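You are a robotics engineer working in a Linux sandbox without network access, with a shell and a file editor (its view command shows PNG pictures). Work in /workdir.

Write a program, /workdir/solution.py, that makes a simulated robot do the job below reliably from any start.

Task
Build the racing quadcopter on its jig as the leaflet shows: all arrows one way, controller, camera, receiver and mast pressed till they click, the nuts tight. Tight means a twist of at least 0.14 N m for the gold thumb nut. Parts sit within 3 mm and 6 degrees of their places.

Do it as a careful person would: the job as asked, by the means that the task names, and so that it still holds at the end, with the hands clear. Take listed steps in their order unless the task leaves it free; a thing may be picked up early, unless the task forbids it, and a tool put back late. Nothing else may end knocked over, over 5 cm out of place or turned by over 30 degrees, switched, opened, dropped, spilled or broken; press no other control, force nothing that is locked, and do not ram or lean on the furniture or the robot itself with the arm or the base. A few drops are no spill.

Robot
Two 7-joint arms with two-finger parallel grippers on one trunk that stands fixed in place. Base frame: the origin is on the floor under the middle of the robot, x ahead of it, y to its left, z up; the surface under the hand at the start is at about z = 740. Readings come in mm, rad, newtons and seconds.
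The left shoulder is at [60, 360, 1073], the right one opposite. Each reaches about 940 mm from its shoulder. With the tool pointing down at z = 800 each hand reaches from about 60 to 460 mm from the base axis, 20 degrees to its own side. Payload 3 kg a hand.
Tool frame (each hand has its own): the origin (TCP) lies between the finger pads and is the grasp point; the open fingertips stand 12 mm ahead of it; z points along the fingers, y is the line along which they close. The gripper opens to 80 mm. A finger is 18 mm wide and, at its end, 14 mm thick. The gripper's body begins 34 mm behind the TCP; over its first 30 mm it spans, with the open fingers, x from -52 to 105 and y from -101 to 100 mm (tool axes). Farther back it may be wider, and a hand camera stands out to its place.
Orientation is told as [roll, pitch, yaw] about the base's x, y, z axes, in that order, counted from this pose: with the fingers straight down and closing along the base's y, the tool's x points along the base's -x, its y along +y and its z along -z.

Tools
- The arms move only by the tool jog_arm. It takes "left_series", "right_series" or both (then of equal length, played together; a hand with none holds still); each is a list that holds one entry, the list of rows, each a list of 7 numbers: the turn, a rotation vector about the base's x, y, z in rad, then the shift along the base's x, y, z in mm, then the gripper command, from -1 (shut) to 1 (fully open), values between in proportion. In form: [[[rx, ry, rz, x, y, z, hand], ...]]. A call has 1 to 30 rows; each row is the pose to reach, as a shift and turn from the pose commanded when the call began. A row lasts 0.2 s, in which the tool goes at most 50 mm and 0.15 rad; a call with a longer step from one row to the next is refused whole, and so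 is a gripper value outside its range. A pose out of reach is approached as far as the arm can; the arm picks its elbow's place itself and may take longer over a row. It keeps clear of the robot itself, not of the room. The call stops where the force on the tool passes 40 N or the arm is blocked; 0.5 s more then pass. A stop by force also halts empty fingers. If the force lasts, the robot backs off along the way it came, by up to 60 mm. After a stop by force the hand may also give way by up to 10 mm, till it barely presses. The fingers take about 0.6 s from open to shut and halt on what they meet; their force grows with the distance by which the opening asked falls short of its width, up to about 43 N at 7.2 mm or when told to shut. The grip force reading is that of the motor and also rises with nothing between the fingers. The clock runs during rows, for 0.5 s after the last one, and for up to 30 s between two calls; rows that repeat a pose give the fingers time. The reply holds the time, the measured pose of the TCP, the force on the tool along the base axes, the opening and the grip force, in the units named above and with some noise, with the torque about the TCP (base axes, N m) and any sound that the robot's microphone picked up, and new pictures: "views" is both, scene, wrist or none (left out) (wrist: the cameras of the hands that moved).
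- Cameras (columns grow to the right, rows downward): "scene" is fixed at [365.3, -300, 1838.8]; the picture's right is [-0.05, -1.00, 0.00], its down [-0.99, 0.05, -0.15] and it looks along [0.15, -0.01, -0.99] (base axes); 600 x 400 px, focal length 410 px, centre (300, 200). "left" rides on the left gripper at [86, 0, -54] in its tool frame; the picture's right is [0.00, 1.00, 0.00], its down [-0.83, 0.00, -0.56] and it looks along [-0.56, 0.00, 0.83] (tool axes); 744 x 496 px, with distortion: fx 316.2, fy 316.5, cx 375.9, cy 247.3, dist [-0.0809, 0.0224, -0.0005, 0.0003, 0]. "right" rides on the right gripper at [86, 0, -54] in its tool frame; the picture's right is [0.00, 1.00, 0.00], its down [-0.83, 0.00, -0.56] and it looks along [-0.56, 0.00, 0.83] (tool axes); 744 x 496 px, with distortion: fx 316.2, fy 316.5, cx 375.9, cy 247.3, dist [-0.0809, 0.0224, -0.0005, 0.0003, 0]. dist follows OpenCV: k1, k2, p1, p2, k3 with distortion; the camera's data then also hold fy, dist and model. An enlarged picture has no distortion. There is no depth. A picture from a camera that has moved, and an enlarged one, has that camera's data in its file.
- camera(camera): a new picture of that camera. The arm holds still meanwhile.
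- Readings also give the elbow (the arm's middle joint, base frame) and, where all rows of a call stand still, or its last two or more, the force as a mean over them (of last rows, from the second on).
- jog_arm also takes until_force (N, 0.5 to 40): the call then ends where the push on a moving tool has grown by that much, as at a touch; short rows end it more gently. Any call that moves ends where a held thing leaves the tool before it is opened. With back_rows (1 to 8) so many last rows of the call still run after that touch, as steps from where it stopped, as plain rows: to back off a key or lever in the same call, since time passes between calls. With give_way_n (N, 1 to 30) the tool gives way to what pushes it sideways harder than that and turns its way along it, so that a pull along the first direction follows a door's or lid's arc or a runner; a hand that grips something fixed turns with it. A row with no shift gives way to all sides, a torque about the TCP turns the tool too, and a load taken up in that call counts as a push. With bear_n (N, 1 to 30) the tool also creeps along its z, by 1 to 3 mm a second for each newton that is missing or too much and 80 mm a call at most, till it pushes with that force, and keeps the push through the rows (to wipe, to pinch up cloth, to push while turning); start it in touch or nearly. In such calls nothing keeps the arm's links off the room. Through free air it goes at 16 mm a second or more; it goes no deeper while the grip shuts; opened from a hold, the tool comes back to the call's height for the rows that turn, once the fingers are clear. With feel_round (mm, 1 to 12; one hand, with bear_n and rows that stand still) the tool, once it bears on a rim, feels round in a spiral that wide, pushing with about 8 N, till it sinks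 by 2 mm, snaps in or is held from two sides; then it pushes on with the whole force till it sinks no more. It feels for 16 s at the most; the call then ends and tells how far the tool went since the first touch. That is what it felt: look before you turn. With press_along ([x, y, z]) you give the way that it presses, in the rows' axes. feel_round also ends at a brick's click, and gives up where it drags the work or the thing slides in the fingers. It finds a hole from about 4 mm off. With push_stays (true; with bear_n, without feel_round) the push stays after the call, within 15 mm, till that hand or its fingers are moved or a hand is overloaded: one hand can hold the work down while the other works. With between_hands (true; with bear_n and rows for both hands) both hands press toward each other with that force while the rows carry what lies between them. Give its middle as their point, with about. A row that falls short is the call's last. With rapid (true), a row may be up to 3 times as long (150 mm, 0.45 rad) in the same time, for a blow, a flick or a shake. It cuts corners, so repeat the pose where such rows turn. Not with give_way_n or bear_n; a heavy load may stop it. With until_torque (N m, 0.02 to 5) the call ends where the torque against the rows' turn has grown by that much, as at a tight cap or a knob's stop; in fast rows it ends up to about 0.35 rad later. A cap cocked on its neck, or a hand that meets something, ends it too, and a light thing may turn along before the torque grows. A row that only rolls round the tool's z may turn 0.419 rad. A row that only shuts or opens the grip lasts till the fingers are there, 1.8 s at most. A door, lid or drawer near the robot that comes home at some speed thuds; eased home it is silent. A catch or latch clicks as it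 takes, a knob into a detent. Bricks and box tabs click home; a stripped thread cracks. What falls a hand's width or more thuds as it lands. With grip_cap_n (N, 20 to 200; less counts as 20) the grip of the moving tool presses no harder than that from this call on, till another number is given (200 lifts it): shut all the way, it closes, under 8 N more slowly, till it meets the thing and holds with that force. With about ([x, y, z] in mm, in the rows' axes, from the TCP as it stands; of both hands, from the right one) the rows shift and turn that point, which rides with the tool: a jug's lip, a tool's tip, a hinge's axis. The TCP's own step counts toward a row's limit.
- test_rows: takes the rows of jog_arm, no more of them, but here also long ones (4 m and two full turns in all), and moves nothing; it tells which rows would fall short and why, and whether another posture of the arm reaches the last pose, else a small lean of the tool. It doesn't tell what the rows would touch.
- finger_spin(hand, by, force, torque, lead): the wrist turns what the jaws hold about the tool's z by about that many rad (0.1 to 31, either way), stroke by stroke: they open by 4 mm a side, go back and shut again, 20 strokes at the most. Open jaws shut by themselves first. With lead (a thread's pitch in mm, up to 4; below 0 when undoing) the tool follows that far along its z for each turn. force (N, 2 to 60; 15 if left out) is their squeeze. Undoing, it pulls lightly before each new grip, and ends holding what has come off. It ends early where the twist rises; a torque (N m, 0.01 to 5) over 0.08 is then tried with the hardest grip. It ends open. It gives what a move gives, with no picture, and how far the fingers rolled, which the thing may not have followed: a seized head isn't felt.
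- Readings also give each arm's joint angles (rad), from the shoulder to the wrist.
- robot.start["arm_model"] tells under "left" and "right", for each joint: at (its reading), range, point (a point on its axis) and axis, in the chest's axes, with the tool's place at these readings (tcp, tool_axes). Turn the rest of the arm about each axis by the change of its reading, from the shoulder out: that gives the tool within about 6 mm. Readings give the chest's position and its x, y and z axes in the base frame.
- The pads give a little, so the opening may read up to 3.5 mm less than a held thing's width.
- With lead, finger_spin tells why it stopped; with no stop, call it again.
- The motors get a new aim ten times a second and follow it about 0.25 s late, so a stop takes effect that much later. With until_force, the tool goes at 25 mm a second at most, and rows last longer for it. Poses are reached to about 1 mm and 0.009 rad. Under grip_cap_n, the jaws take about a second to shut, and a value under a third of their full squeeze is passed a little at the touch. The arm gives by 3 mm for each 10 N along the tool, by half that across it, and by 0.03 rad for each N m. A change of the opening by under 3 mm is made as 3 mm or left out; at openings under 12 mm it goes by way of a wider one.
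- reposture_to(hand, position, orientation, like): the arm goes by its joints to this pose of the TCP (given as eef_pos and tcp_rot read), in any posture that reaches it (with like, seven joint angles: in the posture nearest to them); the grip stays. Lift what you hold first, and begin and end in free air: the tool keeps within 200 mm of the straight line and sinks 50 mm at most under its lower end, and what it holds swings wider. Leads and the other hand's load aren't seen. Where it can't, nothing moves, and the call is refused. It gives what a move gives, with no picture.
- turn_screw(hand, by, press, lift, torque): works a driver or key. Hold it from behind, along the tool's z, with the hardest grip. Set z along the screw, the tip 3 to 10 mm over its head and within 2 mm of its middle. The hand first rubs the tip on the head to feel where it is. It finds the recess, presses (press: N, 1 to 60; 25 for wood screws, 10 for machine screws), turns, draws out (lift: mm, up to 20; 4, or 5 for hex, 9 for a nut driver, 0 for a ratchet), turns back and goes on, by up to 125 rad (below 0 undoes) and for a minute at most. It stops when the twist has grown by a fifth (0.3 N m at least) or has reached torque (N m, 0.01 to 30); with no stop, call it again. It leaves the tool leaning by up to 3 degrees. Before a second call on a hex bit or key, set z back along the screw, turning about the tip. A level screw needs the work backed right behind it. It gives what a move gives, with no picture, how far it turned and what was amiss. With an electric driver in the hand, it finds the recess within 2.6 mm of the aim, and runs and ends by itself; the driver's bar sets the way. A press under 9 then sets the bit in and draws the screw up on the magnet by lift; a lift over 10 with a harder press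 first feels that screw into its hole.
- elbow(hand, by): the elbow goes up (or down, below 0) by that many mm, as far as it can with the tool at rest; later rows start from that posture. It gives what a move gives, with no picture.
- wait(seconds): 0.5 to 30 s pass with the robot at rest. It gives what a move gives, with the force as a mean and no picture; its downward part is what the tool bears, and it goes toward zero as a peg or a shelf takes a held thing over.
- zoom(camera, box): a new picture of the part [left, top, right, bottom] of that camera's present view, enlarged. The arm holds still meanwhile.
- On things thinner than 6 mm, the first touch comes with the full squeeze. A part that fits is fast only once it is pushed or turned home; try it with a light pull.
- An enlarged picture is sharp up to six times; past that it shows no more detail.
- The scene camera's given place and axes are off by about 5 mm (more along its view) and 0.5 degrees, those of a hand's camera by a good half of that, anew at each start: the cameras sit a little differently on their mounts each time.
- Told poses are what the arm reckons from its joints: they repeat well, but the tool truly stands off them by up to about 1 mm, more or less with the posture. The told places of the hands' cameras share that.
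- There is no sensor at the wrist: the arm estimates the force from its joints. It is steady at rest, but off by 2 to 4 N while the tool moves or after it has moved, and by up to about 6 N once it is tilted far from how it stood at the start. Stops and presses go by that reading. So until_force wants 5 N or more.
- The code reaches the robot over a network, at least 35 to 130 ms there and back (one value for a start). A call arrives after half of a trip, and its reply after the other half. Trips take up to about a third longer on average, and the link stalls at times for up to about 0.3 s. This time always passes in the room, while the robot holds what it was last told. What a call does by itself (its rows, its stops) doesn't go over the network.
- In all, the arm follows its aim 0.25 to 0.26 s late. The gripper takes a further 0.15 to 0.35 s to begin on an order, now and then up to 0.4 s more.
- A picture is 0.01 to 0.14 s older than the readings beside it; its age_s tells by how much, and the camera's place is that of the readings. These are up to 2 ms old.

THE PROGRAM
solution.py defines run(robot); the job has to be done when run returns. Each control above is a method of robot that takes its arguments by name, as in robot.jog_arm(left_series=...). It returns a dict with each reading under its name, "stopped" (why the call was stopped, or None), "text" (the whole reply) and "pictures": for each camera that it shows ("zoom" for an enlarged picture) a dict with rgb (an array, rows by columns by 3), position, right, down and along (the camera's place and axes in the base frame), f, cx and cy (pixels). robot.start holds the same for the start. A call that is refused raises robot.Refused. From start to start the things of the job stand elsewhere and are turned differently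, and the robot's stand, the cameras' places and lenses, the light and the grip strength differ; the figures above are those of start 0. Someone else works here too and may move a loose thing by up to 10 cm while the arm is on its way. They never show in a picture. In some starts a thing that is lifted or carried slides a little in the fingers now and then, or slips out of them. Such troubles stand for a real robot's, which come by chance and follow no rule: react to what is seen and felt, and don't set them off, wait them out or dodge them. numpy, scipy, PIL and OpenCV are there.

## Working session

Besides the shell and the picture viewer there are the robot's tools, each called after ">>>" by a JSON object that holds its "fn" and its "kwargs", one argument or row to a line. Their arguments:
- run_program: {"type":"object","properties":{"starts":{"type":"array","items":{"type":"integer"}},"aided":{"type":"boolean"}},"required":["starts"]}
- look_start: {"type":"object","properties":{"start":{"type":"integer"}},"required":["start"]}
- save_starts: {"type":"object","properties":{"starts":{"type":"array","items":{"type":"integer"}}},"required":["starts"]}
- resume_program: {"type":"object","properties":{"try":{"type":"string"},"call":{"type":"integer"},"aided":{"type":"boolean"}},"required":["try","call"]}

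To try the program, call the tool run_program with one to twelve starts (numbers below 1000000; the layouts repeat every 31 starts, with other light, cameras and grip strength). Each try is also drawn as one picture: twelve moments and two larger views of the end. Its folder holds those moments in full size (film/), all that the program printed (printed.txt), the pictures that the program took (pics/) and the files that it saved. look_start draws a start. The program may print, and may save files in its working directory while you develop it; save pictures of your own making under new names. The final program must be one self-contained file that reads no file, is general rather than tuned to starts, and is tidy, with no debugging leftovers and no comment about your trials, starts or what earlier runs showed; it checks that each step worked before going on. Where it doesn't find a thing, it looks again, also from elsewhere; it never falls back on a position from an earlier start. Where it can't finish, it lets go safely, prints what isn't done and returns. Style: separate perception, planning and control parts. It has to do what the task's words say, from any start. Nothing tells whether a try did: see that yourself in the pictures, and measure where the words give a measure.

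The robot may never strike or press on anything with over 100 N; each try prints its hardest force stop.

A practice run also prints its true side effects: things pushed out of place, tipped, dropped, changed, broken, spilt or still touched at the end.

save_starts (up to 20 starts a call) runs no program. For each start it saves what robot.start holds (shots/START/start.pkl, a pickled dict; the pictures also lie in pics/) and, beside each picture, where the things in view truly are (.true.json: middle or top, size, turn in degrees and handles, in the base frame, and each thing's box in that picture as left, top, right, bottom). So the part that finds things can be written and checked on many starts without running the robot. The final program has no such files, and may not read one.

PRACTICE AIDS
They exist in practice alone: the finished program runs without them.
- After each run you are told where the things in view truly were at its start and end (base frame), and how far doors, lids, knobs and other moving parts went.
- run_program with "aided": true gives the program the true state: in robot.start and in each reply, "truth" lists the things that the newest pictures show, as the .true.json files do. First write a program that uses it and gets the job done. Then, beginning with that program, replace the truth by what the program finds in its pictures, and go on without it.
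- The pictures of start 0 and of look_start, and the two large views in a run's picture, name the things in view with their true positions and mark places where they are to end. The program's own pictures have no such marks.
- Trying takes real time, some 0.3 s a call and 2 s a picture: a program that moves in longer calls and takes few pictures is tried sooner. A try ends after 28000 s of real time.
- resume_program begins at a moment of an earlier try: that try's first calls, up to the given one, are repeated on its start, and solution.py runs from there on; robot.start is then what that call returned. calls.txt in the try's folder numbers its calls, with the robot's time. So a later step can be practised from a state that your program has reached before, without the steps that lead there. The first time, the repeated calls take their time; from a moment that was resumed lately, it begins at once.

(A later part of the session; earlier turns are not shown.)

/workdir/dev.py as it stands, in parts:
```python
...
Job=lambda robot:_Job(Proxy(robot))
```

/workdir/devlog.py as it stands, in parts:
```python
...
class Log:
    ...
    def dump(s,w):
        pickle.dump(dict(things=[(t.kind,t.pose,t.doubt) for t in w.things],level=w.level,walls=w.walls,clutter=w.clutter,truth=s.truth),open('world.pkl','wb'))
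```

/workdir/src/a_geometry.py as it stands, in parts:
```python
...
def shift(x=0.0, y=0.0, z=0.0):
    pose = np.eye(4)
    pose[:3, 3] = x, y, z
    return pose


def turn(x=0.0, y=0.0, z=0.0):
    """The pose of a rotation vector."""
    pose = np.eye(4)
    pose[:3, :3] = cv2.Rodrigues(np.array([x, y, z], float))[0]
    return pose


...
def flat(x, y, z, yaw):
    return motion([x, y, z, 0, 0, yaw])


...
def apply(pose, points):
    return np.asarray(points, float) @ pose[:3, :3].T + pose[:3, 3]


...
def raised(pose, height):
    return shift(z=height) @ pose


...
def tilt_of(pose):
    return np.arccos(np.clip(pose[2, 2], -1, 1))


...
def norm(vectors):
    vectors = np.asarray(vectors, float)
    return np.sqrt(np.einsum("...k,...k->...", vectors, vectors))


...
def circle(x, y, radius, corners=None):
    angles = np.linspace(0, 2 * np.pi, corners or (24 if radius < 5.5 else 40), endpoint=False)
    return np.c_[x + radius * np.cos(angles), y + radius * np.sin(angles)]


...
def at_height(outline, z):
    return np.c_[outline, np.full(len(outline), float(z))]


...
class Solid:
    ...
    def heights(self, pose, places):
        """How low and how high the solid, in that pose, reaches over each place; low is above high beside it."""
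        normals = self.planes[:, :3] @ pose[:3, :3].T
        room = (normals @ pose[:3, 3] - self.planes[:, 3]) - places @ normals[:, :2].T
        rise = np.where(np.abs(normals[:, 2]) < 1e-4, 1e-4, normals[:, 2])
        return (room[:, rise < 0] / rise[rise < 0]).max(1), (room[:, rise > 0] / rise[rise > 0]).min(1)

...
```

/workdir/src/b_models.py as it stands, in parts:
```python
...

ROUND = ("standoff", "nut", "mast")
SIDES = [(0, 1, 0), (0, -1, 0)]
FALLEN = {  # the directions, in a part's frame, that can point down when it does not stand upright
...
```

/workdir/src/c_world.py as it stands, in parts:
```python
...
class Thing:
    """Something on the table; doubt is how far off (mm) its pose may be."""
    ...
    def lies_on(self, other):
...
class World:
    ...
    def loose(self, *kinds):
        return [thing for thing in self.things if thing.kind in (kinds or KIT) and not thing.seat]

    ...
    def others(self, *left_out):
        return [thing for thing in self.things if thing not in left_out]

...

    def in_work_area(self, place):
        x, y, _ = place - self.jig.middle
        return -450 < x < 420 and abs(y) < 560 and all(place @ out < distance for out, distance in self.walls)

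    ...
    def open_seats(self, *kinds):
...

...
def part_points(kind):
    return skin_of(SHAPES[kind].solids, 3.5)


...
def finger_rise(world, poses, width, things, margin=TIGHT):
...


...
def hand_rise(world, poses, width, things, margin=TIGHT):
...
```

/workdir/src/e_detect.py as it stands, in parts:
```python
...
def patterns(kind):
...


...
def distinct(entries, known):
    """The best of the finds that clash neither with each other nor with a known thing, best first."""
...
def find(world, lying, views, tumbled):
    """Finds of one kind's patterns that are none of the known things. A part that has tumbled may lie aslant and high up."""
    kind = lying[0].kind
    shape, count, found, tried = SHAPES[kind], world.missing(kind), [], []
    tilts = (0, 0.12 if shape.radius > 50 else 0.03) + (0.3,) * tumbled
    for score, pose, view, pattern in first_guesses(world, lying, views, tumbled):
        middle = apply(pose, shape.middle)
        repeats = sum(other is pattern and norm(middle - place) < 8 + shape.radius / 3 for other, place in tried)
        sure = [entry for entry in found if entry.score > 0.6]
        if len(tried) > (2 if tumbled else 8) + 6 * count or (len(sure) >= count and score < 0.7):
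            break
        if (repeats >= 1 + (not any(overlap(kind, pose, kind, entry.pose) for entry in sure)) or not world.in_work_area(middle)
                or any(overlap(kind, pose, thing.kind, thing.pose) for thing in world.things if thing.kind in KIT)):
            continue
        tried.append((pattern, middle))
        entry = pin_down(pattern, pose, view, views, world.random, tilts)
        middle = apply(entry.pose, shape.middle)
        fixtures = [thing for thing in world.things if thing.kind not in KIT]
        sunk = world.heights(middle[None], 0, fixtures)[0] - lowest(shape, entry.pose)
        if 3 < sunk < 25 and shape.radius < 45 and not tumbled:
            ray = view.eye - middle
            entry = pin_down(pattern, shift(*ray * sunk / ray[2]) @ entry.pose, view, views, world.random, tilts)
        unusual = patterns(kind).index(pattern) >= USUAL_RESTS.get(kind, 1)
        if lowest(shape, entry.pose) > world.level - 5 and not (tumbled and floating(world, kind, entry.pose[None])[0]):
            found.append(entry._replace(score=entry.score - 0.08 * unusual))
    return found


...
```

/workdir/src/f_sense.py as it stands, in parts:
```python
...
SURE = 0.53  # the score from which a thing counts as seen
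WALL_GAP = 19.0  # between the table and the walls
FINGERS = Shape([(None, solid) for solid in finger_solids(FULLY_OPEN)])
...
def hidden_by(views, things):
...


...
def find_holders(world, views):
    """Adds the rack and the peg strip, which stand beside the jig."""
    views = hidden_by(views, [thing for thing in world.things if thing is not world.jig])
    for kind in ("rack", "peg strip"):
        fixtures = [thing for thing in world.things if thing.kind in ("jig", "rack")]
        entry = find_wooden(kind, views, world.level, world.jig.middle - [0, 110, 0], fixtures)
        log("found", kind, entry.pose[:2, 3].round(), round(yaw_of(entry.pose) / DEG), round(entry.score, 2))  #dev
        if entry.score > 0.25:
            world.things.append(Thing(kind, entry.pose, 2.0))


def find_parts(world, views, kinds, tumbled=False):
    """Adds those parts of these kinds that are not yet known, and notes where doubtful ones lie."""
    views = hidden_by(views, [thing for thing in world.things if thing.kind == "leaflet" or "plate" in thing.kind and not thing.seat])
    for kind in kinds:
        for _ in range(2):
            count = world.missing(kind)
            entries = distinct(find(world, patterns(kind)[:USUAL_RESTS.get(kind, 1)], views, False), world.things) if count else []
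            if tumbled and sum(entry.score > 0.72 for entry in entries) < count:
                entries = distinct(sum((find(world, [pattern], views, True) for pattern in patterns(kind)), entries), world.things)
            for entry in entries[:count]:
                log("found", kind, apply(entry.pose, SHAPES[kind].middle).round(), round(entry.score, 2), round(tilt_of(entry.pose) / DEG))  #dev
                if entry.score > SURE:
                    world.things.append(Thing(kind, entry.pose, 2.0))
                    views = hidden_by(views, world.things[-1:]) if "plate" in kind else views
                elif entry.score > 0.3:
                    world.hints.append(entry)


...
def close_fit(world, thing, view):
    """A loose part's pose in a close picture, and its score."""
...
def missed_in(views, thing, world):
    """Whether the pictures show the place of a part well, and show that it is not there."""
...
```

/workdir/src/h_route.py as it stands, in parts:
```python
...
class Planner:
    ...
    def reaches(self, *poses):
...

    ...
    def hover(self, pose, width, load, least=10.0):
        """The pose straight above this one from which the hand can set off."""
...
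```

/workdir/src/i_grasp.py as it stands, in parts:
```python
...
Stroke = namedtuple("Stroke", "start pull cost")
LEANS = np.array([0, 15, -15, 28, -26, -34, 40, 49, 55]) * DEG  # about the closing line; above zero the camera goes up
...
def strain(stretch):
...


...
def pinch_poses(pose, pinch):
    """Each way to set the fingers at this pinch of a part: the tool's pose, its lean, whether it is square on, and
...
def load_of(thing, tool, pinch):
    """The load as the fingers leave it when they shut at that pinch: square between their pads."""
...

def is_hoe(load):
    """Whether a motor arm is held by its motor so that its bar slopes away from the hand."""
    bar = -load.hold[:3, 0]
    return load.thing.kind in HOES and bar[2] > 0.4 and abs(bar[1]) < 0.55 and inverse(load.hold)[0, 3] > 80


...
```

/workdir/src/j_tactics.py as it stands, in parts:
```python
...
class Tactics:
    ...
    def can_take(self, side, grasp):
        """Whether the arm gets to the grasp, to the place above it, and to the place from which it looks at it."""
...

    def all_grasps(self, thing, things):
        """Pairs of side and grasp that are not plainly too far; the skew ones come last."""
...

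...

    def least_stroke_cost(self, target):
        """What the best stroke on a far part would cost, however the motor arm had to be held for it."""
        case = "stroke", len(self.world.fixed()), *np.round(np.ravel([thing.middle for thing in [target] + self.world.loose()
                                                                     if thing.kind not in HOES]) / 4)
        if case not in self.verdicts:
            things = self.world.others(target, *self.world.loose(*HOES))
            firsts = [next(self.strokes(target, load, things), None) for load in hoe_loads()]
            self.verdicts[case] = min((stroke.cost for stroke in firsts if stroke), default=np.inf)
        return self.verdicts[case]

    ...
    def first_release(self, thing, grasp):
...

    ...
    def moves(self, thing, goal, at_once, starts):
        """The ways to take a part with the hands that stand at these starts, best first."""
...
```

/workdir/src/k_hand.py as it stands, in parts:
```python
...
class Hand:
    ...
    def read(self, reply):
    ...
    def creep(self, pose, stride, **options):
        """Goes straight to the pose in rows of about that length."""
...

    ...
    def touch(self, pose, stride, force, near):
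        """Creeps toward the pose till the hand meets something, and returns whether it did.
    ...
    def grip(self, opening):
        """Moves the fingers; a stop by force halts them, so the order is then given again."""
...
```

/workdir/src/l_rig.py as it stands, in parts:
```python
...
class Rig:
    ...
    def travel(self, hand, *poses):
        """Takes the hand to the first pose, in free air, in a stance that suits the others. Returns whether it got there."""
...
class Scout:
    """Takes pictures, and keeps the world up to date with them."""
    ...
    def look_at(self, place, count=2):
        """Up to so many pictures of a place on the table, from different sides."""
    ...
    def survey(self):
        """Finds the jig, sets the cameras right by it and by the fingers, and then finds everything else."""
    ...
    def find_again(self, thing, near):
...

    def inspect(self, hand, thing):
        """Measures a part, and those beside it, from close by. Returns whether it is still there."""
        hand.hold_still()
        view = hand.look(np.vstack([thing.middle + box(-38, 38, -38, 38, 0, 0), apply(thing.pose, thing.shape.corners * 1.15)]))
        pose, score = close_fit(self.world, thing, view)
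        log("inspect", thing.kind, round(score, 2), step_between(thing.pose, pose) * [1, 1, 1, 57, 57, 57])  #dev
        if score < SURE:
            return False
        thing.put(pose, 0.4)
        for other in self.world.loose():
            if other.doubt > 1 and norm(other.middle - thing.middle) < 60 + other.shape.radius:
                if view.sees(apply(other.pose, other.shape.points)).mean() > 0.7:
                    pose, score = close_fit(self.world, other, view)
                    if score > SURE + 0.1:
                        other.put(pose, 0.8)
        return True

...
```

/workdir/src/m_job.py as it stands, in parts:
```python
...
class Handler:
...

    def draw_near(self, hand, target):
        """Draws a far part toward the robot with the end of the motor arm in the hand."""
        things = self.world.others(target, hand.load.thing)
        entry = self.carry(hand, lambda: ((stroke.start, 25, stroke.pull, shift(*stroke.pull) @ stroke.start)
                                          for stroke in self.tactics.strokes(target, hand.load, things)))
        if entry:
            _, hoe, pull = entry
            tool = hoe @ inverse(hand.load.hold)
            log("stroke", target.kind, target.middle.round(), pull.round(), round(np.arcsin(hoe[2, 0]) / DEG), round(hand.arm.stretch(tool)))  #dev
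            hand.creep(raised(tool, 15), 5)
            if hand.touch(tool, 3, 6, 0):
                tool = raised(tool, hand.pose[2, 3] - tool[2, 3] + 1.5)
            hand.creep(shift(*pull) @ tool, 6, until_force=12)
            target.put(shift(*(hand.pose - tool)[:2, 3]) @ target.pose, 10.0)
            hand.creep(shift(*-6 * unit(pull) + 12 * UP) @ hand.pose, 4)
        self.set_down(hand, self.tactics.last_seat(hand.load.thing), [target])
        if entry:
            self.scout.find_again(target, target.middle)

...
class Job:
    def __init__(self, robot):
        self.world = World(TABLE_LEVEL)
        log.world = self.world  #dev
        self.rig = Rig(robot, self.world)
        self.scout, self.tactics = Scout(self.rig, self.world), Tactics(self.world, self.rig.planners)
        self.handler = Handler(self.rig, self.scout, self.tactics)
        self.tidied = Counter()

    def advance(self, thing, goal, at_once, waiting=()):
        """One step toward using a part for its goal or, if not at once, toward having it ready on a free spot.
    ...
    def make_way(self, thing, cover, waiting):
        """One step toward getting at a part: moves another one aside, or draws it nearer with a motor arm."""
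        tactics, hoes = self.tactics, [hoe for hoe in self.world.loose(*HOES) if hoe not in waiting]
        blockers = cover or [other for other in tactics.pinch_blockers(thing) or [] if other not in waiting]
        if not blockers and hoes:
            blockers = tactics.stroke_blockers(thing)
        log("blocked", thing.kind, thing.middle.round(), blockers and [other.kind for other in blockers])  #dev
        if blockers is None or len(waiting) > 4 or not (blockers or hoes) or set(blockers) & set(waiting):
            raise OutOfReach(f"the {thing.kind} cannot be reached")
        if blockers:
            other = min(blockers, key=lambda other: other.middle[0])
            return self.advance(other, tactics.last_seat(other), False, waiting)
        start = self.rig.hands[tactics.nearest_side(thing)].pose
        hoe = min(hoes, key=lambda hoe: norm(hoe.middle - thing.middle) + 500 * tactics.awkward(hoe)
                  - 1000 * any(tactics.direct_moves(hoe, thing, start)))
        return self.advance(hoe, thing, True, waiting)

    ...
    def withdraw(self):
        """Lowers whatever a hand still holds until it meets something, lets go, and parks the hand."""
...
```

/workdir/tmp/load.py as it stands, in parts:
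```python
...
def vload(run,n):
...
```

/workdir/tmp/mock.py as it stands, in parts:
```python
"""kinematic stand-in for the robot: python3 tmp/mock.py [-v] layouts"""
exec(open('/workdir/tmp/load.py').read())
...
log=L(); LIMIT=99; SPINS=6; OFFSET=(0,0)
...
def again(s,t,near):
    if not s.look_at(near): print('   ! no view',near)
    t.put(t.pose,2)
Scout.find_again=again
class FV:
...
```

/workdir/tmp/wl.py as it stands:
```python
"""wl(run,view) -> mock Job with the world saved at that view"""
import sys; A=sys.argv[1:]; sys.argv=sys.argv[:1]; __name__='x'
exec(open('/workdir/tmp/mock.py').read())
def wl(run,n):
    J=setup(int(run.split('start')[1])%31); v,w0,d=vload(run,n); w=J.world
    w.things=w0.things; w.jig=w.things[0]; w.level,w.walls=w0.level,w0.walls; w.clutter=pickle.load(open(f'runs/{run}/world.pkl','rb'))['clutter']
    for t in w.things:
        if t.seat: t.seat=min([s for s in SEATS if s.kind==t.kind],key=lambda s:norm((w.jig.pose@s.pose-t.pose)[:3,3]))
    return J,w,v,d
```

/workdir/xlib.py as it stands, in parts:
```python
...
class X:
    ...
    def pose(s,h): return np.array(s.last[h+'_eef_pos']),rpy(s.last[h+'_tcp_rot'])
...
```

```bash
cd /workdir; export OMP_NUM_THREADS=1; python3 - <<'E'
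import sys; sys.path.insert(0,'tmp'); from sub import sub
sub('c_','''    def in_work_area(self''','''    def mistakable(self, kind):
        """The parts that may pass for one of this kind: the loose ones, and the seated ones of its colour."""
        return [thing for thing in self.things if thing.kind in KIT and (not thing.seat or alike(thing.kind, kind))]

    def in_work_area(self''')
sub('b_','''ROUND = ("standoff", "nut", "mast")
''','''
def alike(kind, other_kind):
    return SHAPES[kind].colours[0] == SHAPES[other_kind].colours[0] or "plate" in kind and "plate" in other_kind


ROUND = ("standoff", "nut", "mast")
''')
sub('e_','''for thing in world.things if thing.kind in KIT)):''','''for thing in world.mistakable(kind))):''')
sub('f_','''    for kind in kinds:
        for _ in range(2):
            count = world.missing(kind)
            entries = distinct(find(world, patterns(kind)[:USUAL_RESTS.get(kind, 1)], views, False), world.things) if count else []
            if tumbled and sum(entry.score > 0.72 for entry in entries) < count:
                entries = distinct(sum((find(world, [pattern], views, True) for pattern in patterns(kind)), entries), world.things)
''','''    for kind in kinds:
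        own = hidden_by(views, [thing for thing in world.things if thing.seat and "plate" not in kind and alike(thing.kind, kind)])
        for _ in range(2):
            count, known = world.missing(kind), [thing for thing in world.things if thing.kind not in KIT] + world.mistakable(kind)
            entries = distinct(find(world, patterns(kind)[:USUAL_RESTS.get(kind, 1)], own, False), known) if count else []
            if tumbled and sum(entry.score > 0.72 for entry in entries) < count:
                entries = distinct(sum((find(world, [pattern], own, True) for pattern in patterns(kind)), entries), known)
''')
sub('f_','''                    world.things.append(Thing(kind, entry.pose, 2.0))
                    views = hidden_by(views, world.things[-1:]) if "plate" in kind else views
''','''                    world.things.append(Thing(kind, entry.pose, SECOND_LOOK if tumbled else FIRST_LOOK))
                    views = hidden_by(views, world.things[-1:]) if "plate" in kind else views
''')
sub('f_','''WALL_GAP =''','''FIRST_LOOK, SECOND_LOOK = 2.0, 1.5  # how far off (mm) a part may be after the survey, and after a search for it
WALL_GAP =''')
sub('l_','''    def inspect(self''','''    def review(self, thing):
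        """Finds a part afresh from several sides; what was known of it stands if that neither shows nor rules it out."""
        world, missing, views = self.world, self.world.missing(thing.kind), self.look_at(thing.middle, 3)
        ruled_out = missed_in(views, thing, world)
        world.things.remove(thing)
        find_parts(world, views, [thing.kind], tumbled=True)
        log("review", thing.kind, ruled_out, world.missing(thing.kind) > missing)  #dev
        if world.missing(thing.kind) > missing and not ruled_out:
            world.things.append(Thing(thing.kind, thing.pose, SECOND_LOOK))

    def inspect(self''')
sub('m_','''        if not blockers and hoes:
''','''        if not blockers and thing.doubt > SECOND_LOOK:
            return self.scout.review(thing)
        if not blockers and hoes:
''')
s=open('tmp/mock.py').read()
s=s.replace("Scout.find_again=again","Scout.find_again=again; Scout.review=lambda s,t:t.put(t.pose,1.5)").replace("t.put(t.pose,2)","t.put(t.pose,1.5)")
open('tmp/mock.py','w').write(s)
E
(python3 tmp/d4.py 027_start116 controller 69 70 71; python3 tmp/d4.py 027_start121 nut 164 165 166 ) > tmp/a.txt 2>&1 & (python3 tmp/d4.py 027_start122 nut 118 119 120; python3 tmp/d4.py 027_start120 standoff 92 93 94) > tmp/b.txt 2>&1; wait; cat tmp/a.txt tmp/b.txt | grep -v "^right\|^left" | cut -c1-250
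```

```text
truth [('red flight controller', array([ 650., -219.,  785.]), 0)]
controller [ 650.1  -219.52  784.66] up [0.01 0.01 1.  ] rest 0 doubt 1.5 awkward False
121 grasps
moves 3
truth [('gold thumb nut', array([ 672., -160.,  813.]), 0)]
nut [ 485.62 -112.72  745.26] up [-0.15  0.05  0.99] rest 0 doubt 1.5 awkward False
290 grasps
moves 3
truth [('gold thumb nut', array([ 672., -159.,  813.]), 0)]
nut [469.19 263.28 754.44] up [0. 0. 1.] rest 0 doubt 1.5 awkward False
356 grasps
moves 3
truth [('purple standoff', array([ 629., -210.,  784.]), 0), ('purple standoff', array([ 673., -210.,  784.]), 0), ('purple standoff', array([556., -84., 761.]), 0), ('purple standoff', array([ 672., -130.,  784.]), 0)]
standoff [555.2  -84.1  764.14] up [-0.02  0.05  1.  ] rest 0 doubt 1.5 awkward False
8 grasps
moves 3
```

```bash
cd /workdir; export OMP_NUM_THREADS=1; python3 - <<'E'
import sys; sys.path.insert(0,'tmp'); from sub import sub
sub('b_','''ARM_PINCHES = [Pinch((x, 0, 2.5), ACROSS, width, 4, 1, cost) for x, width, cost in
               ((46, 15.4, 0), (30, 15.8, 0.5), (62, 14.9, 0.6))] + [Pinch((96, 0, 17), None, 27.8, 5, 2, 2)]
''','''MOTOR_PINCH = Pinch((96, 0, 17), None, 27.8, 5, 2, 2)
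ARM_PINCHES = [Pinch((46, 0, 2.5), ACROSS, 15.4, 4, 1, 0), Pinch((30, 0, 2.5), ACROSS, 15.8, 4, 1, 0.5),
               Pinch((62, 0, 2.5), ACROSS, 14.9, 4, 1, 0.6), MOTOR_PINCH,
               Pinch((47, 0, 5), (0, 0, 1), 10, 5, 0, 3), Pinch((72, 0, 3.3), (0, 0, 1), 6.6, 5, 0, 3.5)]
''')
sub('i_','''    hoe, pinch = Thing(HOES[0], np.eye(4), 0.0), ARM_PINCHES[-1]
    poses = [pose for pose, lean, _, _ in pinch_poses(hoe.pose, pinch) if round(lean / DEG) in (-34, 49, 55)]
    return list(filter(is_hoe, (load_of(hoe, pose, pinch) for pose in poses)))''','''    hoe = Thing(HOES[0], np.eye(4), 0.0)
    poses = [pose for pose, lean, _, _ in pinch_poses(hoe.pose, MOTOR_PINCH) if round(lean / DEG) in (-34, 49, 55)]
    return list(filter(is_hoe, (load_of(hoe, pose, MOTOR_PINCH) for pose in poses)))''')
E
cat > tmp/cases.py <<'E'
exec(open('/workdir/tmp/wl.py').read())
CASES=[('027_start112','orange arm',[31,32,33]),('027_start114','white arm',[45,46,47]),('027_start115','power board',[65,66,67]),('027_start117','receiver',[79,80,81])]
def case(k):
    run,kind,ns=CASES[k]; J,w,v,d=wl(run,ns[-1]); f=f'tmp/case{k}.pkl'
    if not os.path.exists(f):
        find_parts(w,[vload(run,n)[0] for n in ns],[kind],tumbled=True); th=w.things.pop(); p=th.pose
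        if k==1: w.things.append(th); p=close_fit(w,th,vload(run,48)[0])[0]; w.things.pop()
        pickle.dump(p,open(f,'wb'))
    th=Thing(kind,pickle.load(open(f,'rb')),1.5); w.things.append(th); return J,w,th
E
cat > tmp/d7.py <<'E'
exec(open('/workdir/tmp/cases.py').read())
for k in range(4):
    J,w,th=case(k); T=J.tactics; goal=w.open_seats(th.kind)[0]
    for db in (1.5,0.4):
        th.put(th.pose,db); gs=list(T.all_grasps(th,w.others(th)))
        print(k,th.kind,db,len(gs),'take',sum(T.can_take(*g) for g in gs),'rel',sum(bool(T.first_release(th,g[1])) for g in gs),'moves',len(list(itertools.islice(T.moves(th,goal,True,PARKS),3))),'on',[o.kind for o in w.loose() if o is not th and (th.lies_on(o) or o.lies_on(th))])
E
python3 tmp/d7.py
```

```text
0 orange arm 1.5 19 take 19 rel 19 moves 3 on ['white arm']
0 orange arm 0.4 22 take 22 rel 22 moves 3 on ['white arm']
1 white arm 1.5 27 take 25 rel 27 moves 3 on []
1 white arm 0.4 31 take 29 rel 31 moves 3 on []
2 power board 1.5 0 take 0 rel 0 moves 0 on []
2 power board 0.4 0 take 0 rel 0 moves 0 on []
3 receiver 1.5 0 take 0 rel 0 moves 0 on []
3 receiver 0.4 0 take 0 rel 0 moves 0 on []
```

```bash
cd /workdir; cat src/k_hand.py | sed -n 8,134p
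```

```text
def camera_pose(picture):
    pose = shift(*picture["position"])
    axes = np.array([picture["right"], picture["down"], picture["along"]]).T
    pose[:3, :3] = Rotation.from_matrix(axes).as_matrix()
    return pose


class Dropped(Exception):
    """The part has left the fingers."""


class Hand:
    """Moves count from the measured pose, so that each one also makes up for what the one before fell short."""

    def __init__(self, robot, side):
        self.robot, self.side, self.arm = robot, side, Arm(robot.start, side)
        self.opening, self.load, self.least_width, self.sounds = FULLY_OPEN, None, 0.0, ""
        self.read(robot.start)
        picture = robot.start["pictures"][side]
        self.mount = inverse(self.pose) @ camera_pose(picture)
        self.lens, self.neutral = View(picture, np.eye(4)), table_colour([picture["rgb"]])

    def read(self, reply):
        def reading(name):
            return np.array(reply[f"{self.side}_{name}"], float)

        self.pose = np.eye(4)
        self.pose[:3, :3] = Rotation.from_euler("xyz", reading("tcp_rot")).as_matrix() @ TOOL_DOWN[:3, :3]
        self.pose[:3, 3] = reading("eef_pos")
        self.joints, self.width, self.force = reading("joint angles"), float(reading("width")), reading("force")
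        self.stopped, self.sounds = reply["stopped"], self.sounds + str(reply.get("heard") or "")
        log.reply(self, reply)  #dev
        if self.load and self.width < self.least_width:
            raise Dropped

    def use(self, tool, **arguments):
        self.read(getattr(self.robot, tool)(hand=self.side, **arguments))

    def jog(self, steps, **options):
        """One call with these steps (a shift, then a turn) from the present aim. Returns why it stopped, or None."""
        grip = float(np.clip(2 * self.opening / FULLY_OPEN - 1, -1, 1))
        rows = [[float(number) for number in (*step[3:], *step[:3], grip)] for step in steps]
        log.call(self, rows, options)  #dev
        self.read(self.robot.jog_arm(**{f"{self.side}_series": [rows]}, **options))
        return self.stopped

    def follow(self, poses, **options):
        """Goes through the poses. Returns why it did not get to the last one, or None."""
        poses = list(poses)
        while poses:
            poses = subdivided(self.pose, poses[0]) + poses[1:]
            steps = [step_between(self.pose, pose) for pose in poses[:30]]
            steps = list(itertools.takewhile(lambda step: norm(step[3:]) < 2.9, steps))
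            if self.jog(steps, **options):
                return self.stopped
            miss, poses = step_between(self.pose, poses[len(steps) - 1]), poses[len(steps):]
            if norm(miss[:3]) > 15 or norm(miss[3:]) > 0.12:
                return "the arm fell short"
        return None

    def swing(self, pose, joints):
        """Goes by the joints to a pose and posture. Returns why it stopped, or None.

        With a load it goes in stages, as the arm would choose another posture to keep that from tilting on a long way.
        """
        stages = 1 + int(np.abs(joints - self.joints).max() / 1.0) * bool(self.load)
        way = np.linspace(self.joints, joints, stages + 1)[1:]
        return next(filter(None, map(self.reposture, [*self.arm.forward(way)[0][:-1], pose], way)), None)

    def reposture(self, pose, joints):
        orientation = Rotation.from_matrix((pose @ TOOL_DOWN)[:3, :3]).as_euler("xyz")
        try:
            log.call(self, [np.r_[pose[:3, 3], joints]], "swing")  #dev
            self.use("reposture_to", position=pose[:3, 3].tolist(), orientation=orientation.tolist(), like=joints.tolist())
        except self.robot.Refused:
            log.say("refused", self.side, self.pose[:3, 3].round(), pose[:3, 3].round())  #dev
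            way = np.linspace(self.joints, joints, 3 + int(np.abs(joints - self.joints).max() / 0.06))
            return self.follow([*self.arm.forward(way[1:-1])[0], pose])
        return self.stopped or ("the arm fell short" if norm((pose - self.pose)[:3, 3]) > 15 else None)

    def go(self, pose, **options):
        return self.follow(leg(self.pose, pose), **options)

    def creep(self, pose, stride, **options):
        """Goes straight to the pose in rows of about that length."""
        step = step_between(self.pose, pose)
        count = int(np.clip(np.ceil(max(norm(step[:3]) / stride, norm(step[3:]) / 0.05)), 1, 30))
        return self.jog([step * (k + 1) / count for k in range(count)], **options)

    def hold_still(self, rows=1):
        self.jog(np.zeros((rows, 6)))

    def touch(self, pose, stride, force, near):
        """Creeps toward the pose till the hand meets something, and returns whether it did.

        The force reading wanders, so a stop that is not near the height expected counts only if it comes twice.
        """
        for _ in range(4):
            height = self.pose[2, 3]
            if not self.creep(pose, stride, until_force=force):
                return False
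            if self.pose[2, 3] < near or self.pose[2, 3] > height - 0.4:
                break
        return True

    def grip(self, opening):
        """Moves the fingers; a stop by force halts them, so the order is then given again."""
        self.opening = opening
        for _ in range(3):
            if not self.jog(np.zeros((1, 6)), grip_cap_n=GRIP_CAP):
                break

    def look(self, around=None):
        """A picture; enlarged to show these points, if any are given."""
        camera = self.pose @ self.mount
        if around is None:
            picture = self.robot.camera(camera=self.side)["pictures"][self.side]
        else:
            pixels = np.clip(self.lens.pixels(apply(inverse(camera), around)), 0, self.lens.size)
            share = np.clip((np.ptp(pixels, axis=0) / self.lens.size).max(), 1 / 6, 0.999)
            half = share * self.lens.size / 2
            middle = np.clip((pixels.min(0) + pixels.max(0)) / 2, half, self.lens.size - half)
            edges = np.r_[middle - half, middle + half].tolist()
            picture = self.robot.zoom(camera=self.side, box=edges)["pictures"]["zoom"]
        view = View(picture, camera, [(hand_shape(round(self.width)), self.pose)], self.neutral)
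        log.view(self, view, picture)  #dev
        return view
```

```bash
cd /workdir; export OMP_NUM_THREADS=1; python3 - <<'E'
import sys; sys.path.insert(0,'tmp'); from sub import sub
s=open('src/i_grasp.py').read()
s=s.replace('''def is_hoe(load):''','''def drags(world, thing):
    """The ways to set the shut fingertips on a part that is hemmed in, and to slide it into the open; best first."""
    things, points, pulls = world.others(thing), apply(thing.pose, part_points(thing.kind)), []
    for way in at_height(circle(0, 0, 1, 24), 0):
        path = points + np.arange(0, 61, 6)[:, None, None] * way
        blocked, crowded = ((world.heights(path, margin, things) > points[:, 2] + 2).mean(1) for margin in (0, 2 * ROOMY))
        last = np.cumprod(blocked < blocked[0] + 0.01).sum() - 1
        pulls += [(crowded[last] + blocked[last] + 0.1 * way[0] - last / 50, 6 * last * way)] * int(last > 2)
    spot = apply(thing.pose, thing.shape.solids[0].middle)
    tools = np.array([flat(*spot, heading) @ TOOL_DOWN @ turn(y=lean) @ shift(z=-12)
                      for lean in LEANS[:7] for heading in np.arange(-6, 6) * np.pi / 6])
    tools[:, 2, 3] += finger_rise(world, tools, 0, [thing], 0)
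    for cost, pull in sorted(pulls, key=lambda entry: entry[0])[:8]:
        rises = [hand_rise(world, shift(*share * pull) @ tools, 0, things) for share in np.linspace(0, 1, 7)]
        yield from (Stroke(tool, pull, cost) for tool in tools[np.max(rises, axis=0) < -1])


def is_hoe(load):''')
open('src/i_grasp.py','w').write(s)
sub('j_','''    def least_stroke_cost(''','''    def drag(self, thing):
        """The side and the stroke with which the fingertips can slide a part into the open, or None."""
        for stroke, side in itertools.product(drags(self.world, thing), ("right", "left")):
            planner, start = self.planners[side], stroke.start
            if self.strain(side, start) == 0 and planner.reaches(
                    planner.hover(start, FULLY_OPEN, None), start, shift(*stroke.pull) @ start):
                return side, stroke
        return None

    def least_stroke_cost(''')
sub('m_','''    def draw_near(self''','''    def drag(self, thing, side, stroke):
        """Slides a part along with the shut fingertips on top of it."""
        hand, (start, pull, _) = self.rig.hands[side], stroke
        log("drag", thing.kind, thing.middle.round(), pull.round(), round(np.arcsin(start[2, 0]) / DEG))  #dev
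        if self.rig.travel(hand, self.rig.planners[side].hover(start, FULLY_OPEN, None), start, shift(*pull) @ start):
            hand.grip(0.0)
            hand.touch(raised(start, 4), 5, 9, 0)
            if hand.touch(raised(start, -8), 1.0, 5, start[2, 3] + 2.5):
                hand.creep(shift(*pull) @ hand.pose, 4, until_force=15)
            hand.creep(raised(hand.pose, 12), 4)
        self.scout.find_again(thing, thing.middle + pull)

    def draw_near(self''')
sub('m_','''        if not blockers and hoes:
''','''        drag = not blockers and self.drags[thing.kind] < 4 and tactics.drag(thing)
        if drag:
            self.drags[thing.kind] += 1
            return self.handler.drag(thing, *drag)
        if not blockers and hoes:
''')
sub('m_','self.tidied = Counter()','self.tidied, self.drags = Counter(), Counter()')
sub('m_','''moves another one aside, or draws it nearer with a motor arm."""''','''moves another one aside, slides it clear, or draws it nearer with a motor arm."""''')
E
cat > tmp/d8.py <<'E'
exec(open('/workdir/tmp/cases.py').read())
for k in range(4):
    J,w,th=case(k); T=J.tactics; t0=time.time(); r=T.drag(th); goal=w.open_seats(th.kind)[0]
    print(k,th.kind,th.middle,r and (r[0],r[1].start[:3,3],round(np.arcsin(r[1].start[2,0])/DEG),r[1].pull),round(time.time()-t0,1))
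    if r: th.put(shift(*r[1].pull)@th.pose,1.5); print('  moves',len(list(itertools.islice(T.moves(th,goal,True,PARKS),3))))
E
python3 tmp/d8.py
```

```text
0 orange arm [ 677.64 -284.17  762.22] ('right', array([ 696.88, -288.69,  786.38]), 0, array([-57.96, -15.53,   0.  ])) 0.6
  moves 3
1 white arm [ 565.9  -168.32  750.09] ('right', array([ 572.66, -187.04,  772.83]), 0, array([-60.,   0.,   0.])) 0.6
  moves 3
2 power board [ 668.07 -376.96  750.12] ('right', array([ 667.28, -381.32,  766.93]), 0, array([-15.53, -57.96,   0.  ])) 0.9
  moves 3
3 receiver [ 741.93 -266.36  756.85] ('right', array([ 735.12, -261.77,  777.49]), 0, array([-51.96, -30.  ,   0.  ])) 0.8
  moves 3
```

```bash
cd /workdir; cat > solution.py <<'E'
exec(open('/workdir/dev.py').read())
SPINS=0; LIMIT=1
import os
n=int(os.getcwd().split('start')[-1])
if n in (128,129):
    def run(robot):
        J=Job(robot); J.scout.survey(); w=J.world
        for kind in ('power board','receiver','nut','camera','controller','standoff'):
            th=min(w.loose(kind),key=lambda t:norm(t.middle-[560,-330,740])); d=J.tactics.drag(th); old=list(w.things)
            if not d: print('no drag',kind,th.middle.round()); continue
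            J.handler.drag(th,*d); new=[t for t in w.things if t not in old]
            print(kind,'pull',d[1].pull.round(),'moved',[((t.middle-th.middle).round(),round(tilt_of(t.pose)/DEG)) for t in new])
        flip=FLIPS.pop('nut')[0]; keep=resting_fit
        th=min(w.loose('nut'),key=lambda t:norm(t.middle-[560,-330,740])); seat=w.open_seats('nut')[0]
        def plain(world,thing,view):
            f=keep(world,thing,thing.pose if thing.pose[2,2]>-.5 else thing.pose@flip,view); return (f.pose if thing.pose[2,2]>-.5 else f.pose@flip),max(f.score,.6)
        globals()['close_fit']=plain
        th.put(th.pose@flip,2.0)
        for k in range(4):
            J.advance(th,seat,False); print('nut',th.middle.round(),round(tilt_of(th.pose)/DEG),th in w.things)
            if th not in w.things: break
        J.withdraw()
E
```

```text
(no output)
```

>>> {"fn": "run_program", "kwargs": {
  "starts": [104,133,130,131,128,129],
  "aided": true
}}

```text
start 104: the program ran to its end; ended at 418 s after 290 calls; force stops 0; side effects: none; picture: runs/028_start104/film.png
truly, at the start (base frame, mm): bottom plate middle [736.0, 104.0, 776.0], turned 149.0 degrees; orange motor arm middle [641.0, -455.0, 757.0], turned -90.0 degrees; orange motor arm middle [505.0, -461.0, 757.0], turned 86.0 degrees; white motor arm middle [566.0, -478.0, 757.0], turned -96.0 degrees; white motor arm middle [702.0, -482.0, 757.0], turned -100.0 degrees; grey deck plate middle [457.0, -164.0, 751.0], turned 49.0 degrees; blue power board middle [934.0, -501.0, 744.0], turned -161.0 degrees; purple standoff middle [588.0, -177.0, 761.0], turned 81.0 degrees; purple standoff middle [380.0, 172.0, 755.0], turned 61.0 degrees; purple standoff middle [431.0, 58.0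, 755.0], turned -149.0 degrees; purple standoff middle [802.0, 191.0, 755.0], turned 105.0 degrees; top plate middle [508.0, 53.0, 756.0], turned 91.0 degrees; red flight controller middle [869.0, -581.0, 745.0], turned 120.0 degrees; yellow nose camera middle [482.0, -298.0, 749.0], turned 130.0 degrees; green tail receiver middle [366.0, -302.0, 748.0], turned 30.0 degrees; white compass mast middle [865.0, 65.0, 762.0], turned 1.0 degrees
truly, at the end (base frame, mm): bottom plate middle [650.0, -223.0, 784.0], turned -90.0 degrees; orange motor arm middle [641.0, -455.0, 757.0], turned -90.0 degrees; orange motor arm middle [433.0, -531.0, 757.0], turned 180.0 degrees; white motor arm middle [566.0, -478.0, 757.0], turned -96.0 degrees; white motor arm middle [497.0, -400.0, 751.0], turned 93.0 degrees; grey deck plate middle [457.0, -164.0, 751.0], turned 49.0 degrees; blue power board middle [782.0, -518.0, 744.0], turned -91.0 degrees; purple standoff middle [445.0, -56.0, 755.0], turned 80.0 degrees; purple standoff middle [380.0, 172.0, 755.0], turned 61.0 degrees; purple standoff middle [431.0, 58.0, 755.0], turned -149.0 degrees; purple standoff middle [802.0, 191.0, 755.0], turned 105.0 degrees; top plate middle [508.0, 53.0, 756.0], turned 91.0 degrees; red flight controller middle [791.0, -596.0, 745.0], turned 142.0 degrees; yellow nose camera middle [482.0, -298.0, 749.0], turned 130.0 degrees; green tail receiver middle [366.0, -302.0, 748.0], turned 30.0 degrees; white compass mast middle [865.0, 65.0, 762.0], turned 1.0 degrees
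269 dropped white arm [ 521. -363.  805.]

start 133: the program ran to its end; ended at 218 s after 156 calls; force stops 0; side effects: none; picture: runs/028_start133/film.png
truly, at the start (base frame, mm): bottom plate middle [759.0, -4.0, 781.0], turned -93.0 degrees; orange motor arm middle [642.0, -433.0, 757.0], turned 87.0 degrees; orange motor arm middle [425.0, -447.0, 757.0], turned 158.0 degrees; white motor arm middle [560.0, -459.0, 757.0], turned -87.0 degrees; white motor arm middle [696.0, -453.0, 757.0], turned -91.0 degrees; grey deck plate middle [525.0, 45.0, 766.0], turned 172.0 degrees; blue power board middle [754.0, -388.0, 744.0], turned 91.0 degrees; purple standoff middle [468.0, -17.0, 755.0], turned 90.0 degrees; purple standoff middle [600.0, 177.0, 755.0], turned 148.0 degrees; purple standoff middle [772.0, -121.0, 746.0], turned -89.0 degrees; purple standoff middle [393.0, -107.0, 755.0], turned -35.0 degrees; top plate middle [667.0, -22.0, 761.0], turned 86.0 degrees; red flight controller middle [720.0, -573.0, 745.0], turned -68.0 degrees; yellow nose camera middle [937.0, -480.0, 749.0], turned -55.0 degrees; green tail receiver middle [526.0, -570.0, 748.0], turned -39.0 degrees; white compass mast middle [430.0, 173.0, 762.0], turned -121.0 degrees
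truly, at the end (base frame, mm): bottom plate middle [650.0, -222.0, 784.0], turned -90.0 degrees; orange motor arm middle [642.0, -433.0, 757.0], turned 87.0 degrees; orange motor arm middle [425.0, -447.0, 757.0], turned 158.0 degrees; white motor arm middle [560.0, -459.0, 757.0], turned -87.0 degrees; white motor arm middle [696.0, -453.0, 757.0], turned -91.0 degrees; grey deck plate middle [525.0, 45.0, 766.0], turned 172.0 degrees; blue power board middle [754.0, -388.0, 744.0], turned 91.0 degrees; purple standoff middle [468.0, -17.0, 755.0], turned 90.0 degrees; purple standoff middle [600.0, 177.0, 755.0], turned 148.0 degrees; purple standoff middle [490.0, -391.0, 746.0], turned -29.0 degrees; purple standoff middle [393.0, -107.0, 755.0], turned -35.0 degrees; top plate middle [667.0, -22.0, 761.0], turned 86.0 degrees; red flight controller middle [720.0, -573.0, 745.0], turned -68.0 degrees; yellow nose camera middle [937.0, -480.0, 749.0], turned -55.0 degrees; green tail receiver middle [526.0, -570.0, 748.0], turned -39.0 degrees; white compass mast middle [430.0, 173.0, 762.0], turned -121.0 degrees

start 130: the program ran to its end; ended at 292 s after 208 calls; force stops 0; side effects: none; picture: runs/028_start130/film.png
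truly, at the start (base frame, mm): bottom plate middle [735.0, 103.0, 781.0], turned -94.0 degrees; orange motor arm middle [646.0, -367.0, 757.0], turned -81.0 degrees; orange motor arm middle [436.0, -325.0, 757.0], turned -63.0 degrees; white motor arm middle [516.0, -333.0, 757.0], turned -89.0 degrees; white motor arm middle [707.0, -340.0, 757.0], turned -91.0 degrees; grey deck plate middle [518.0, -128.0, 756.0], turned -134.0 degrees; blue power board middle [902.0, -404.0, 744.0], turned 159.0 degrees; purple standoff middle [678.0, -95.0, 761.0], turned 27.0 degrees; purple standoff middle [804.0, 180.0, 755.0], turned -161.0 degrees; purple standoff middle [872.0, 182.0, 755.0], turned -15.0 degrees; purple standoff middle [405.0, 81.0, 755.0], turned 112.0 degrees; top plate middle [609.0, 114.0, 761.0], turned 50.0 degrees; red flight controller middle [548.0, -484.0, 745.0], turned -12.0 degrees; yellow nose camera middle [758.0, -326.0, 749.0], turned -162.0 degrees; green tail receiver middle [675.0, -505.0, 748.0], turned 20.0 degrees; white compass mast middle [823.0, 270.0, 762.0], turned -22.0 degrees
truly, at the end (base frame, mm): bottom plate middle [650.0, -123.0, 784.0], turned -90.0 degrees; orange motor arm middle [646.0, -367.0, 757.0], turned -81.0 degrees; orange motor arm middle [380.0, -5.0, 757.0], turned -161.0 degrees; white motor arm middle [516.0, -333.0, 757.0], turned -89.0 degrees; white motor arm middle [707.0, -340.0, 757.0], turned -91.0 degrees; grey deck plate middle [424.0, -125.0, 751.0], turned -134.0 degrees; blue power board middle [390.0, 155.0, 744.0], turned -152.0 degrees; purple standoff middle [474.0, -195.0, 755.0], turned 17.0 degrees; purple standoff middle [804.0, 180.0, 755.0], turned -161.0 degrees; purple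 standoff middle [872.0, 182.0, 755.0], turned -15.0 degrees; purple standoff middle [405.0, 81.0, 755.0], turned 112.0 degrees; top plate middle [609.0, 114.0, 761.0], turned 50.0 degrees; red flight controller middle [548.0, -484.0, 745.0], turned -12.0 degrees; yellow nose camera middle [758.0, -326.0, 749.0], turned -162.0 degrees; green tail receiver middle [675.0, -505.0, 748.0], turned 20.0 degrees; white compass mast middle [823.0, 270.0, 762.0], turned -22.0 degrees

start 131: the program ran to its end; ended at 244 s after 172 calls; force stops 1, the hardest at 40 N; side effects: none; picture: runs/028_start131/film.png
truly, at the start (base frame, mm): bottom plate middle [733.0, 102.0, 781.0], turned -103.0 degrees; orange motor arm middle [645.0, -350.0, 757.0], turned -90.0 degrees; orange motor arm middle [542.0, -450.0, 757.0], turned 139.0 degrees; white motor arm middle [447.0, -227.0, 757.0], turned 93.0 degrees; white motor arm middle [695.0, -317.0, 757.0], turned 87.0 degrees; grey deck plate middle [454.0, 219.0, 751.0], turned -63.0 degrees; blue power board middle [901.0, -459.0, 744.0], turned 127.0 degrees; purple standoff middle [451.0, 73.0, 755.0], turned -19.0 degrees; purple standoff middle [504.0, -8.0, 755.0], turned 147.0 degrees; purple standoff middle [606.0, -63.0, 761.0], turned 104.0 degrees; purple standoff middle [512.0, -101.0, 755.0], turned 46.0 degrees; top plate middle [617.0, 82.0, 761.0], turned 105.0 degrees; red flight controller middle [781.0, -305.0, 745.0], turned -119.0 degrees; yellow nose camera middle [712.0, -474.0, 749.0], turned -162.0 degrees; green tail receiver middle [386.0, -277.0, 748.0], turned -92.0 degrees; white compass mast middle [863.0, 201.0, 762.0], turned -96.0 degrees
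truly, at the end (base frame, mm): bottom plate middle [650.0, -122.0, 784.0], turned -90.0 degrees; orange motor arm middle [645.0, -350.0, 757.0], turned -90.0 degrees; orange motor arm middle [542.0, -450.0, 757.0], turned 139.0 degrees; white motor arm middle [447.0, -227.0, 757.0], turned 93.0 degrees; white motor arm middle [387.0, -4.0, 757.0], turned 102.0 degrees; grey deck plate middle [454.0, 219.0, 751.0], turned -63.0 degrees; blue power board middle [805.0, -433.0, 744.0], turned 135.0 degrees; purple standoff middle [451.0, 73.0, 755.0], turned -19.0 degrees; purple standoff middle [504.0, -8.0, 755.0], turned 147.0 degrees; purple standoff middle [464.0, -60.0, 755.0], turned 105.0 degrees; purple standoff middle [512.0, -101.0, 755.0], turned 46.0 degrees; top plate middle [617.0, 82.0, 761.0], turned 105.0 degrees; red flight controller middle [781.0, -305.0, 745.0], turned -119.0 degrees; yellow nose camera middle [712.0, -474.0, 749.0], turned -162.0 degrees; green tail receiver middle [386.0, -277.0, 748.0], turned -92.0 degrees; white compass mast middle [863.0, 201.0, 762.0], turned -96.0 degrees

start 128: the program ran to its end; ended at 306 s after 210 calls; force stops 0; side effects: none; picture: runs/028_start128/film.png
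truly, at the start (base frame, mm): bottom plate middle [478.0, -3.0, 766.0], turned -88.0 degrees; orange motor arm middle [651.0, -376.0, 757.0], turned -89.0 degrees; orange motor arm middle [361.0, -248.0, 757.0], turned -45.0 degrees; white motor arm middle [839.0, -435.0, 757.0], turned -87.0 degrees; white motor arm middle [742.0, -364.0, 757.0], turned -60.0 degrees; grey deck plate middle [515.0, 199.0, 761.0], turned -166.0 degrees; blue power board middle [370.0, -402.0, 744.0], turned -13.0 degrees; purple standoff middle [673.0, 287.0, 755.0], turned -105.0 degrees; purple standoff middle [832.0, 199.0, 755.0], turned 99.0 degrees; purple standoff middle [781.0, 208.0, 755.0], turned 43.0 degrees; purple standoff middle [616.0, -141.0, 761.0], turned -114.0 degrees; top plate middle [669.0, 60.0, 760.0], turned 83.0 degrees; red flight controller middle [588.0, -332.0, 745.0], turned -179.0 degrees; yellow nose camera middle [436.0, -503.0, 749.0], turned 149.0 degrees; green tail receiver middle [483.0, -438.0, 748.0], turned -106.0 degrees; white compass mast middle [737.0, 268.0, 762.0], turned -112.0 degrees
truly, at the end (base frame, mm): bottom plate middle [478.0, -3.0, 766.0], turned -88.0 degrees; orange motor arm middle [651.0, -376.0, 757.0], turned -89.0 degrees; orange motor arm middle [361.0, -248.0, 757.0], turned -45.0 degrees; white motor arm middle [839.0, -435.0, 757.0], turned -87.0 degrees; white motor arm middle [742.0, -364.0, 757.0], turned -60.0 degrees; grey deck plate middle [515.0, 199.0, 761.0], turned -166.0 degrees; blue power board middle [367.0, -401.0, 744.0], turned -13.0 degrees; purple standoff middle [673.0, 287.0, 755.0], turned -105.0 degrees; purple standoff middle [832.0, 199.0, 755.0], turned 99.0 degrees; purple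 standoff middle [781.0, 208.0, 755.0], turned 43.0 degrees; purple standoff middle [598.0, -140.0, 752.0], turned -91.0 degrees; top plate middle [669.0, 60.0, 760.0], turned 83.0 degrees; red flight controller middle [587.0, -332.0, 745.0], turned -179.0 degrees; yellow nose camera middle [439.0, -503.0, 749.0], turned 149.0 degrees; green tail receiver middle [482.0, -438.0, 748.0], turned -106.0 degrees; white compass mast middle [737.0, 268.0, 762.0], turned -112.0 degrees
power board pull [-60.   0.   0.] moved [(array([-3.,  0., -0.]), 0)]
receiver pull [-60.   0.   0.] moved [(array([-2., -1.,  0.]), 0)]
nut pull [-60.   0.   0.] moved [(array([-2.,  0.,  0.]), 0)]
camera pull [60.  0.  0.] moved [(array([6., 5., 3.]), 10)]
controller pull [-60.   0.   0.] moved [(array([-1., -0.,  0.]), 0)]
standoff pull [-60.   0.   0.] moved [(array([-19.,   0., -10.]), 90)]
nut [ 480. -224.  750.] 90 True
nut [ 480. -219.  746.] 0 True
nut [ 480. -219.  746.] 0 True
nut [ 480. -224.  746.] 0 True

start 129: the program ran to its end; ended at 255 s after 164 calls; force stops 0; side effects: none; picture: runs/028_start129/film.png
truly, at the start (base frame, mm): bottom plate middle [759.0, 110.0, 781.0], turned -87.0 degrees; orange motor arm middle [818.0, -416.0, 757.0], turned -11.0 degrees; orange motor arm middle [361.0, -232.0, 757.0], turned -104.0 degrees; white motor arm middle [598.0, -356.0, 757.0], turned -104.0 degrees; white motor arm middle [691.0, -322.0, 757.0], turned -115.0 degrees; grey deck plate middle [586.0, 39.0, 765.0], turned -59.0 degrees; blue power board middle [579.0, -479.0, 744.0], turned -176.0 degrees; purple standoff middle [566.0, 288.0, 755.0], turned 31.0 degrees; purple standoff middle [769.0, 224.0, 755.0], turned 170.0 degrees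; purple standoff middle [411.0, 95.0, 755.0], turned -177.0 degrees; purple standoff middle [383.0, -72.0, 755.0], turned -3.0 degrees; top plate middle [511.0, -153.0, 750.0], turned 34.0 degrees; red flight controller middle [693.0, -446.0, 745.0], turned -56.0 degrees; yellow nose camera middle [459.0, -337.0, 749.0], turned -79.0 degrees; green tail receiver middle [428.0, -469.0, 748.0], turned 23.0 degrees; white compass mast middle [893.0, 301.0, 762.0], turned -37.0 degrees
truly, at the end (base frame, mm): bottom plate middle [759.0, 110.0, 781.0], turned -87.0 degrees; orange motor arm middle [818.0, -416.0, 757.0], turned -11.0 degrees; orange motor arm middle [361.0, -232.0, 757.0], turned -104.0 degrees; white motor arm middle [598.0, -356.0, 757.0], turned -104.0 degrees; white motor arm middle [742.0, -316.0, 757.0], turned -90.0 degrees; grey deck plate middle [586.0, 39.0, 765.0], turned -59.0 degrees; blue power board middle [576.0, -479.0, 744.0], turned -177.0 degrees; purple standoff middle [566.0, 288.0, 755.0], turned 31.0 degrees; purple standoff middle [769.0, 224.0, 755.0], turned 170.0 degrees; purple standoff middle [411.0, 95.0, 755.0], turned -177.0 degrees; purple standoff middle [382.0, -72.0, 755.0], turned -3.0 degrees; top plate middle [511.0, -153.0, 750.0], turned 34.0 degrees; red flight controller middle [678.0, -460.0, 745.0], turned -56.0 degrees; yellow nose camera middle [456.0, -337.0, 749.0], turned -79.0 degrees; green tail receiver middle [425.0, -469.0, 748.0], turned 20.0 degrees; white compass mast middle [893.0, 301.0, 762.0], turned -37.0 degrees
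power board pull [-60.   0.   0.] moved [(array([-3., -0.,  0.]), 0)]
receiver pull [-60.   0.   0.] moved [(array([-3., -1., -0.]), 0)]
nut pull [-16. -58.   0.] moved [(array([-46., -98.,  11.]), 0), (array([-1., -5.,  0.]), 0)]
camera pull [-60.   0.   0.] moved [(array([-3., -0., -0.]), 90)]
controller pull [-42. -42.   0.] moved [(array([-14., -14.,   0.]), 0)]
standoff pull [-60.   0.   0.] moved [(array([-1.,  0., -0.]), 0)]
nut [ 479. -264.  750.] 90 True
248 missed nut 0.0
nut [ 483. -264.  750.] 90 False
```

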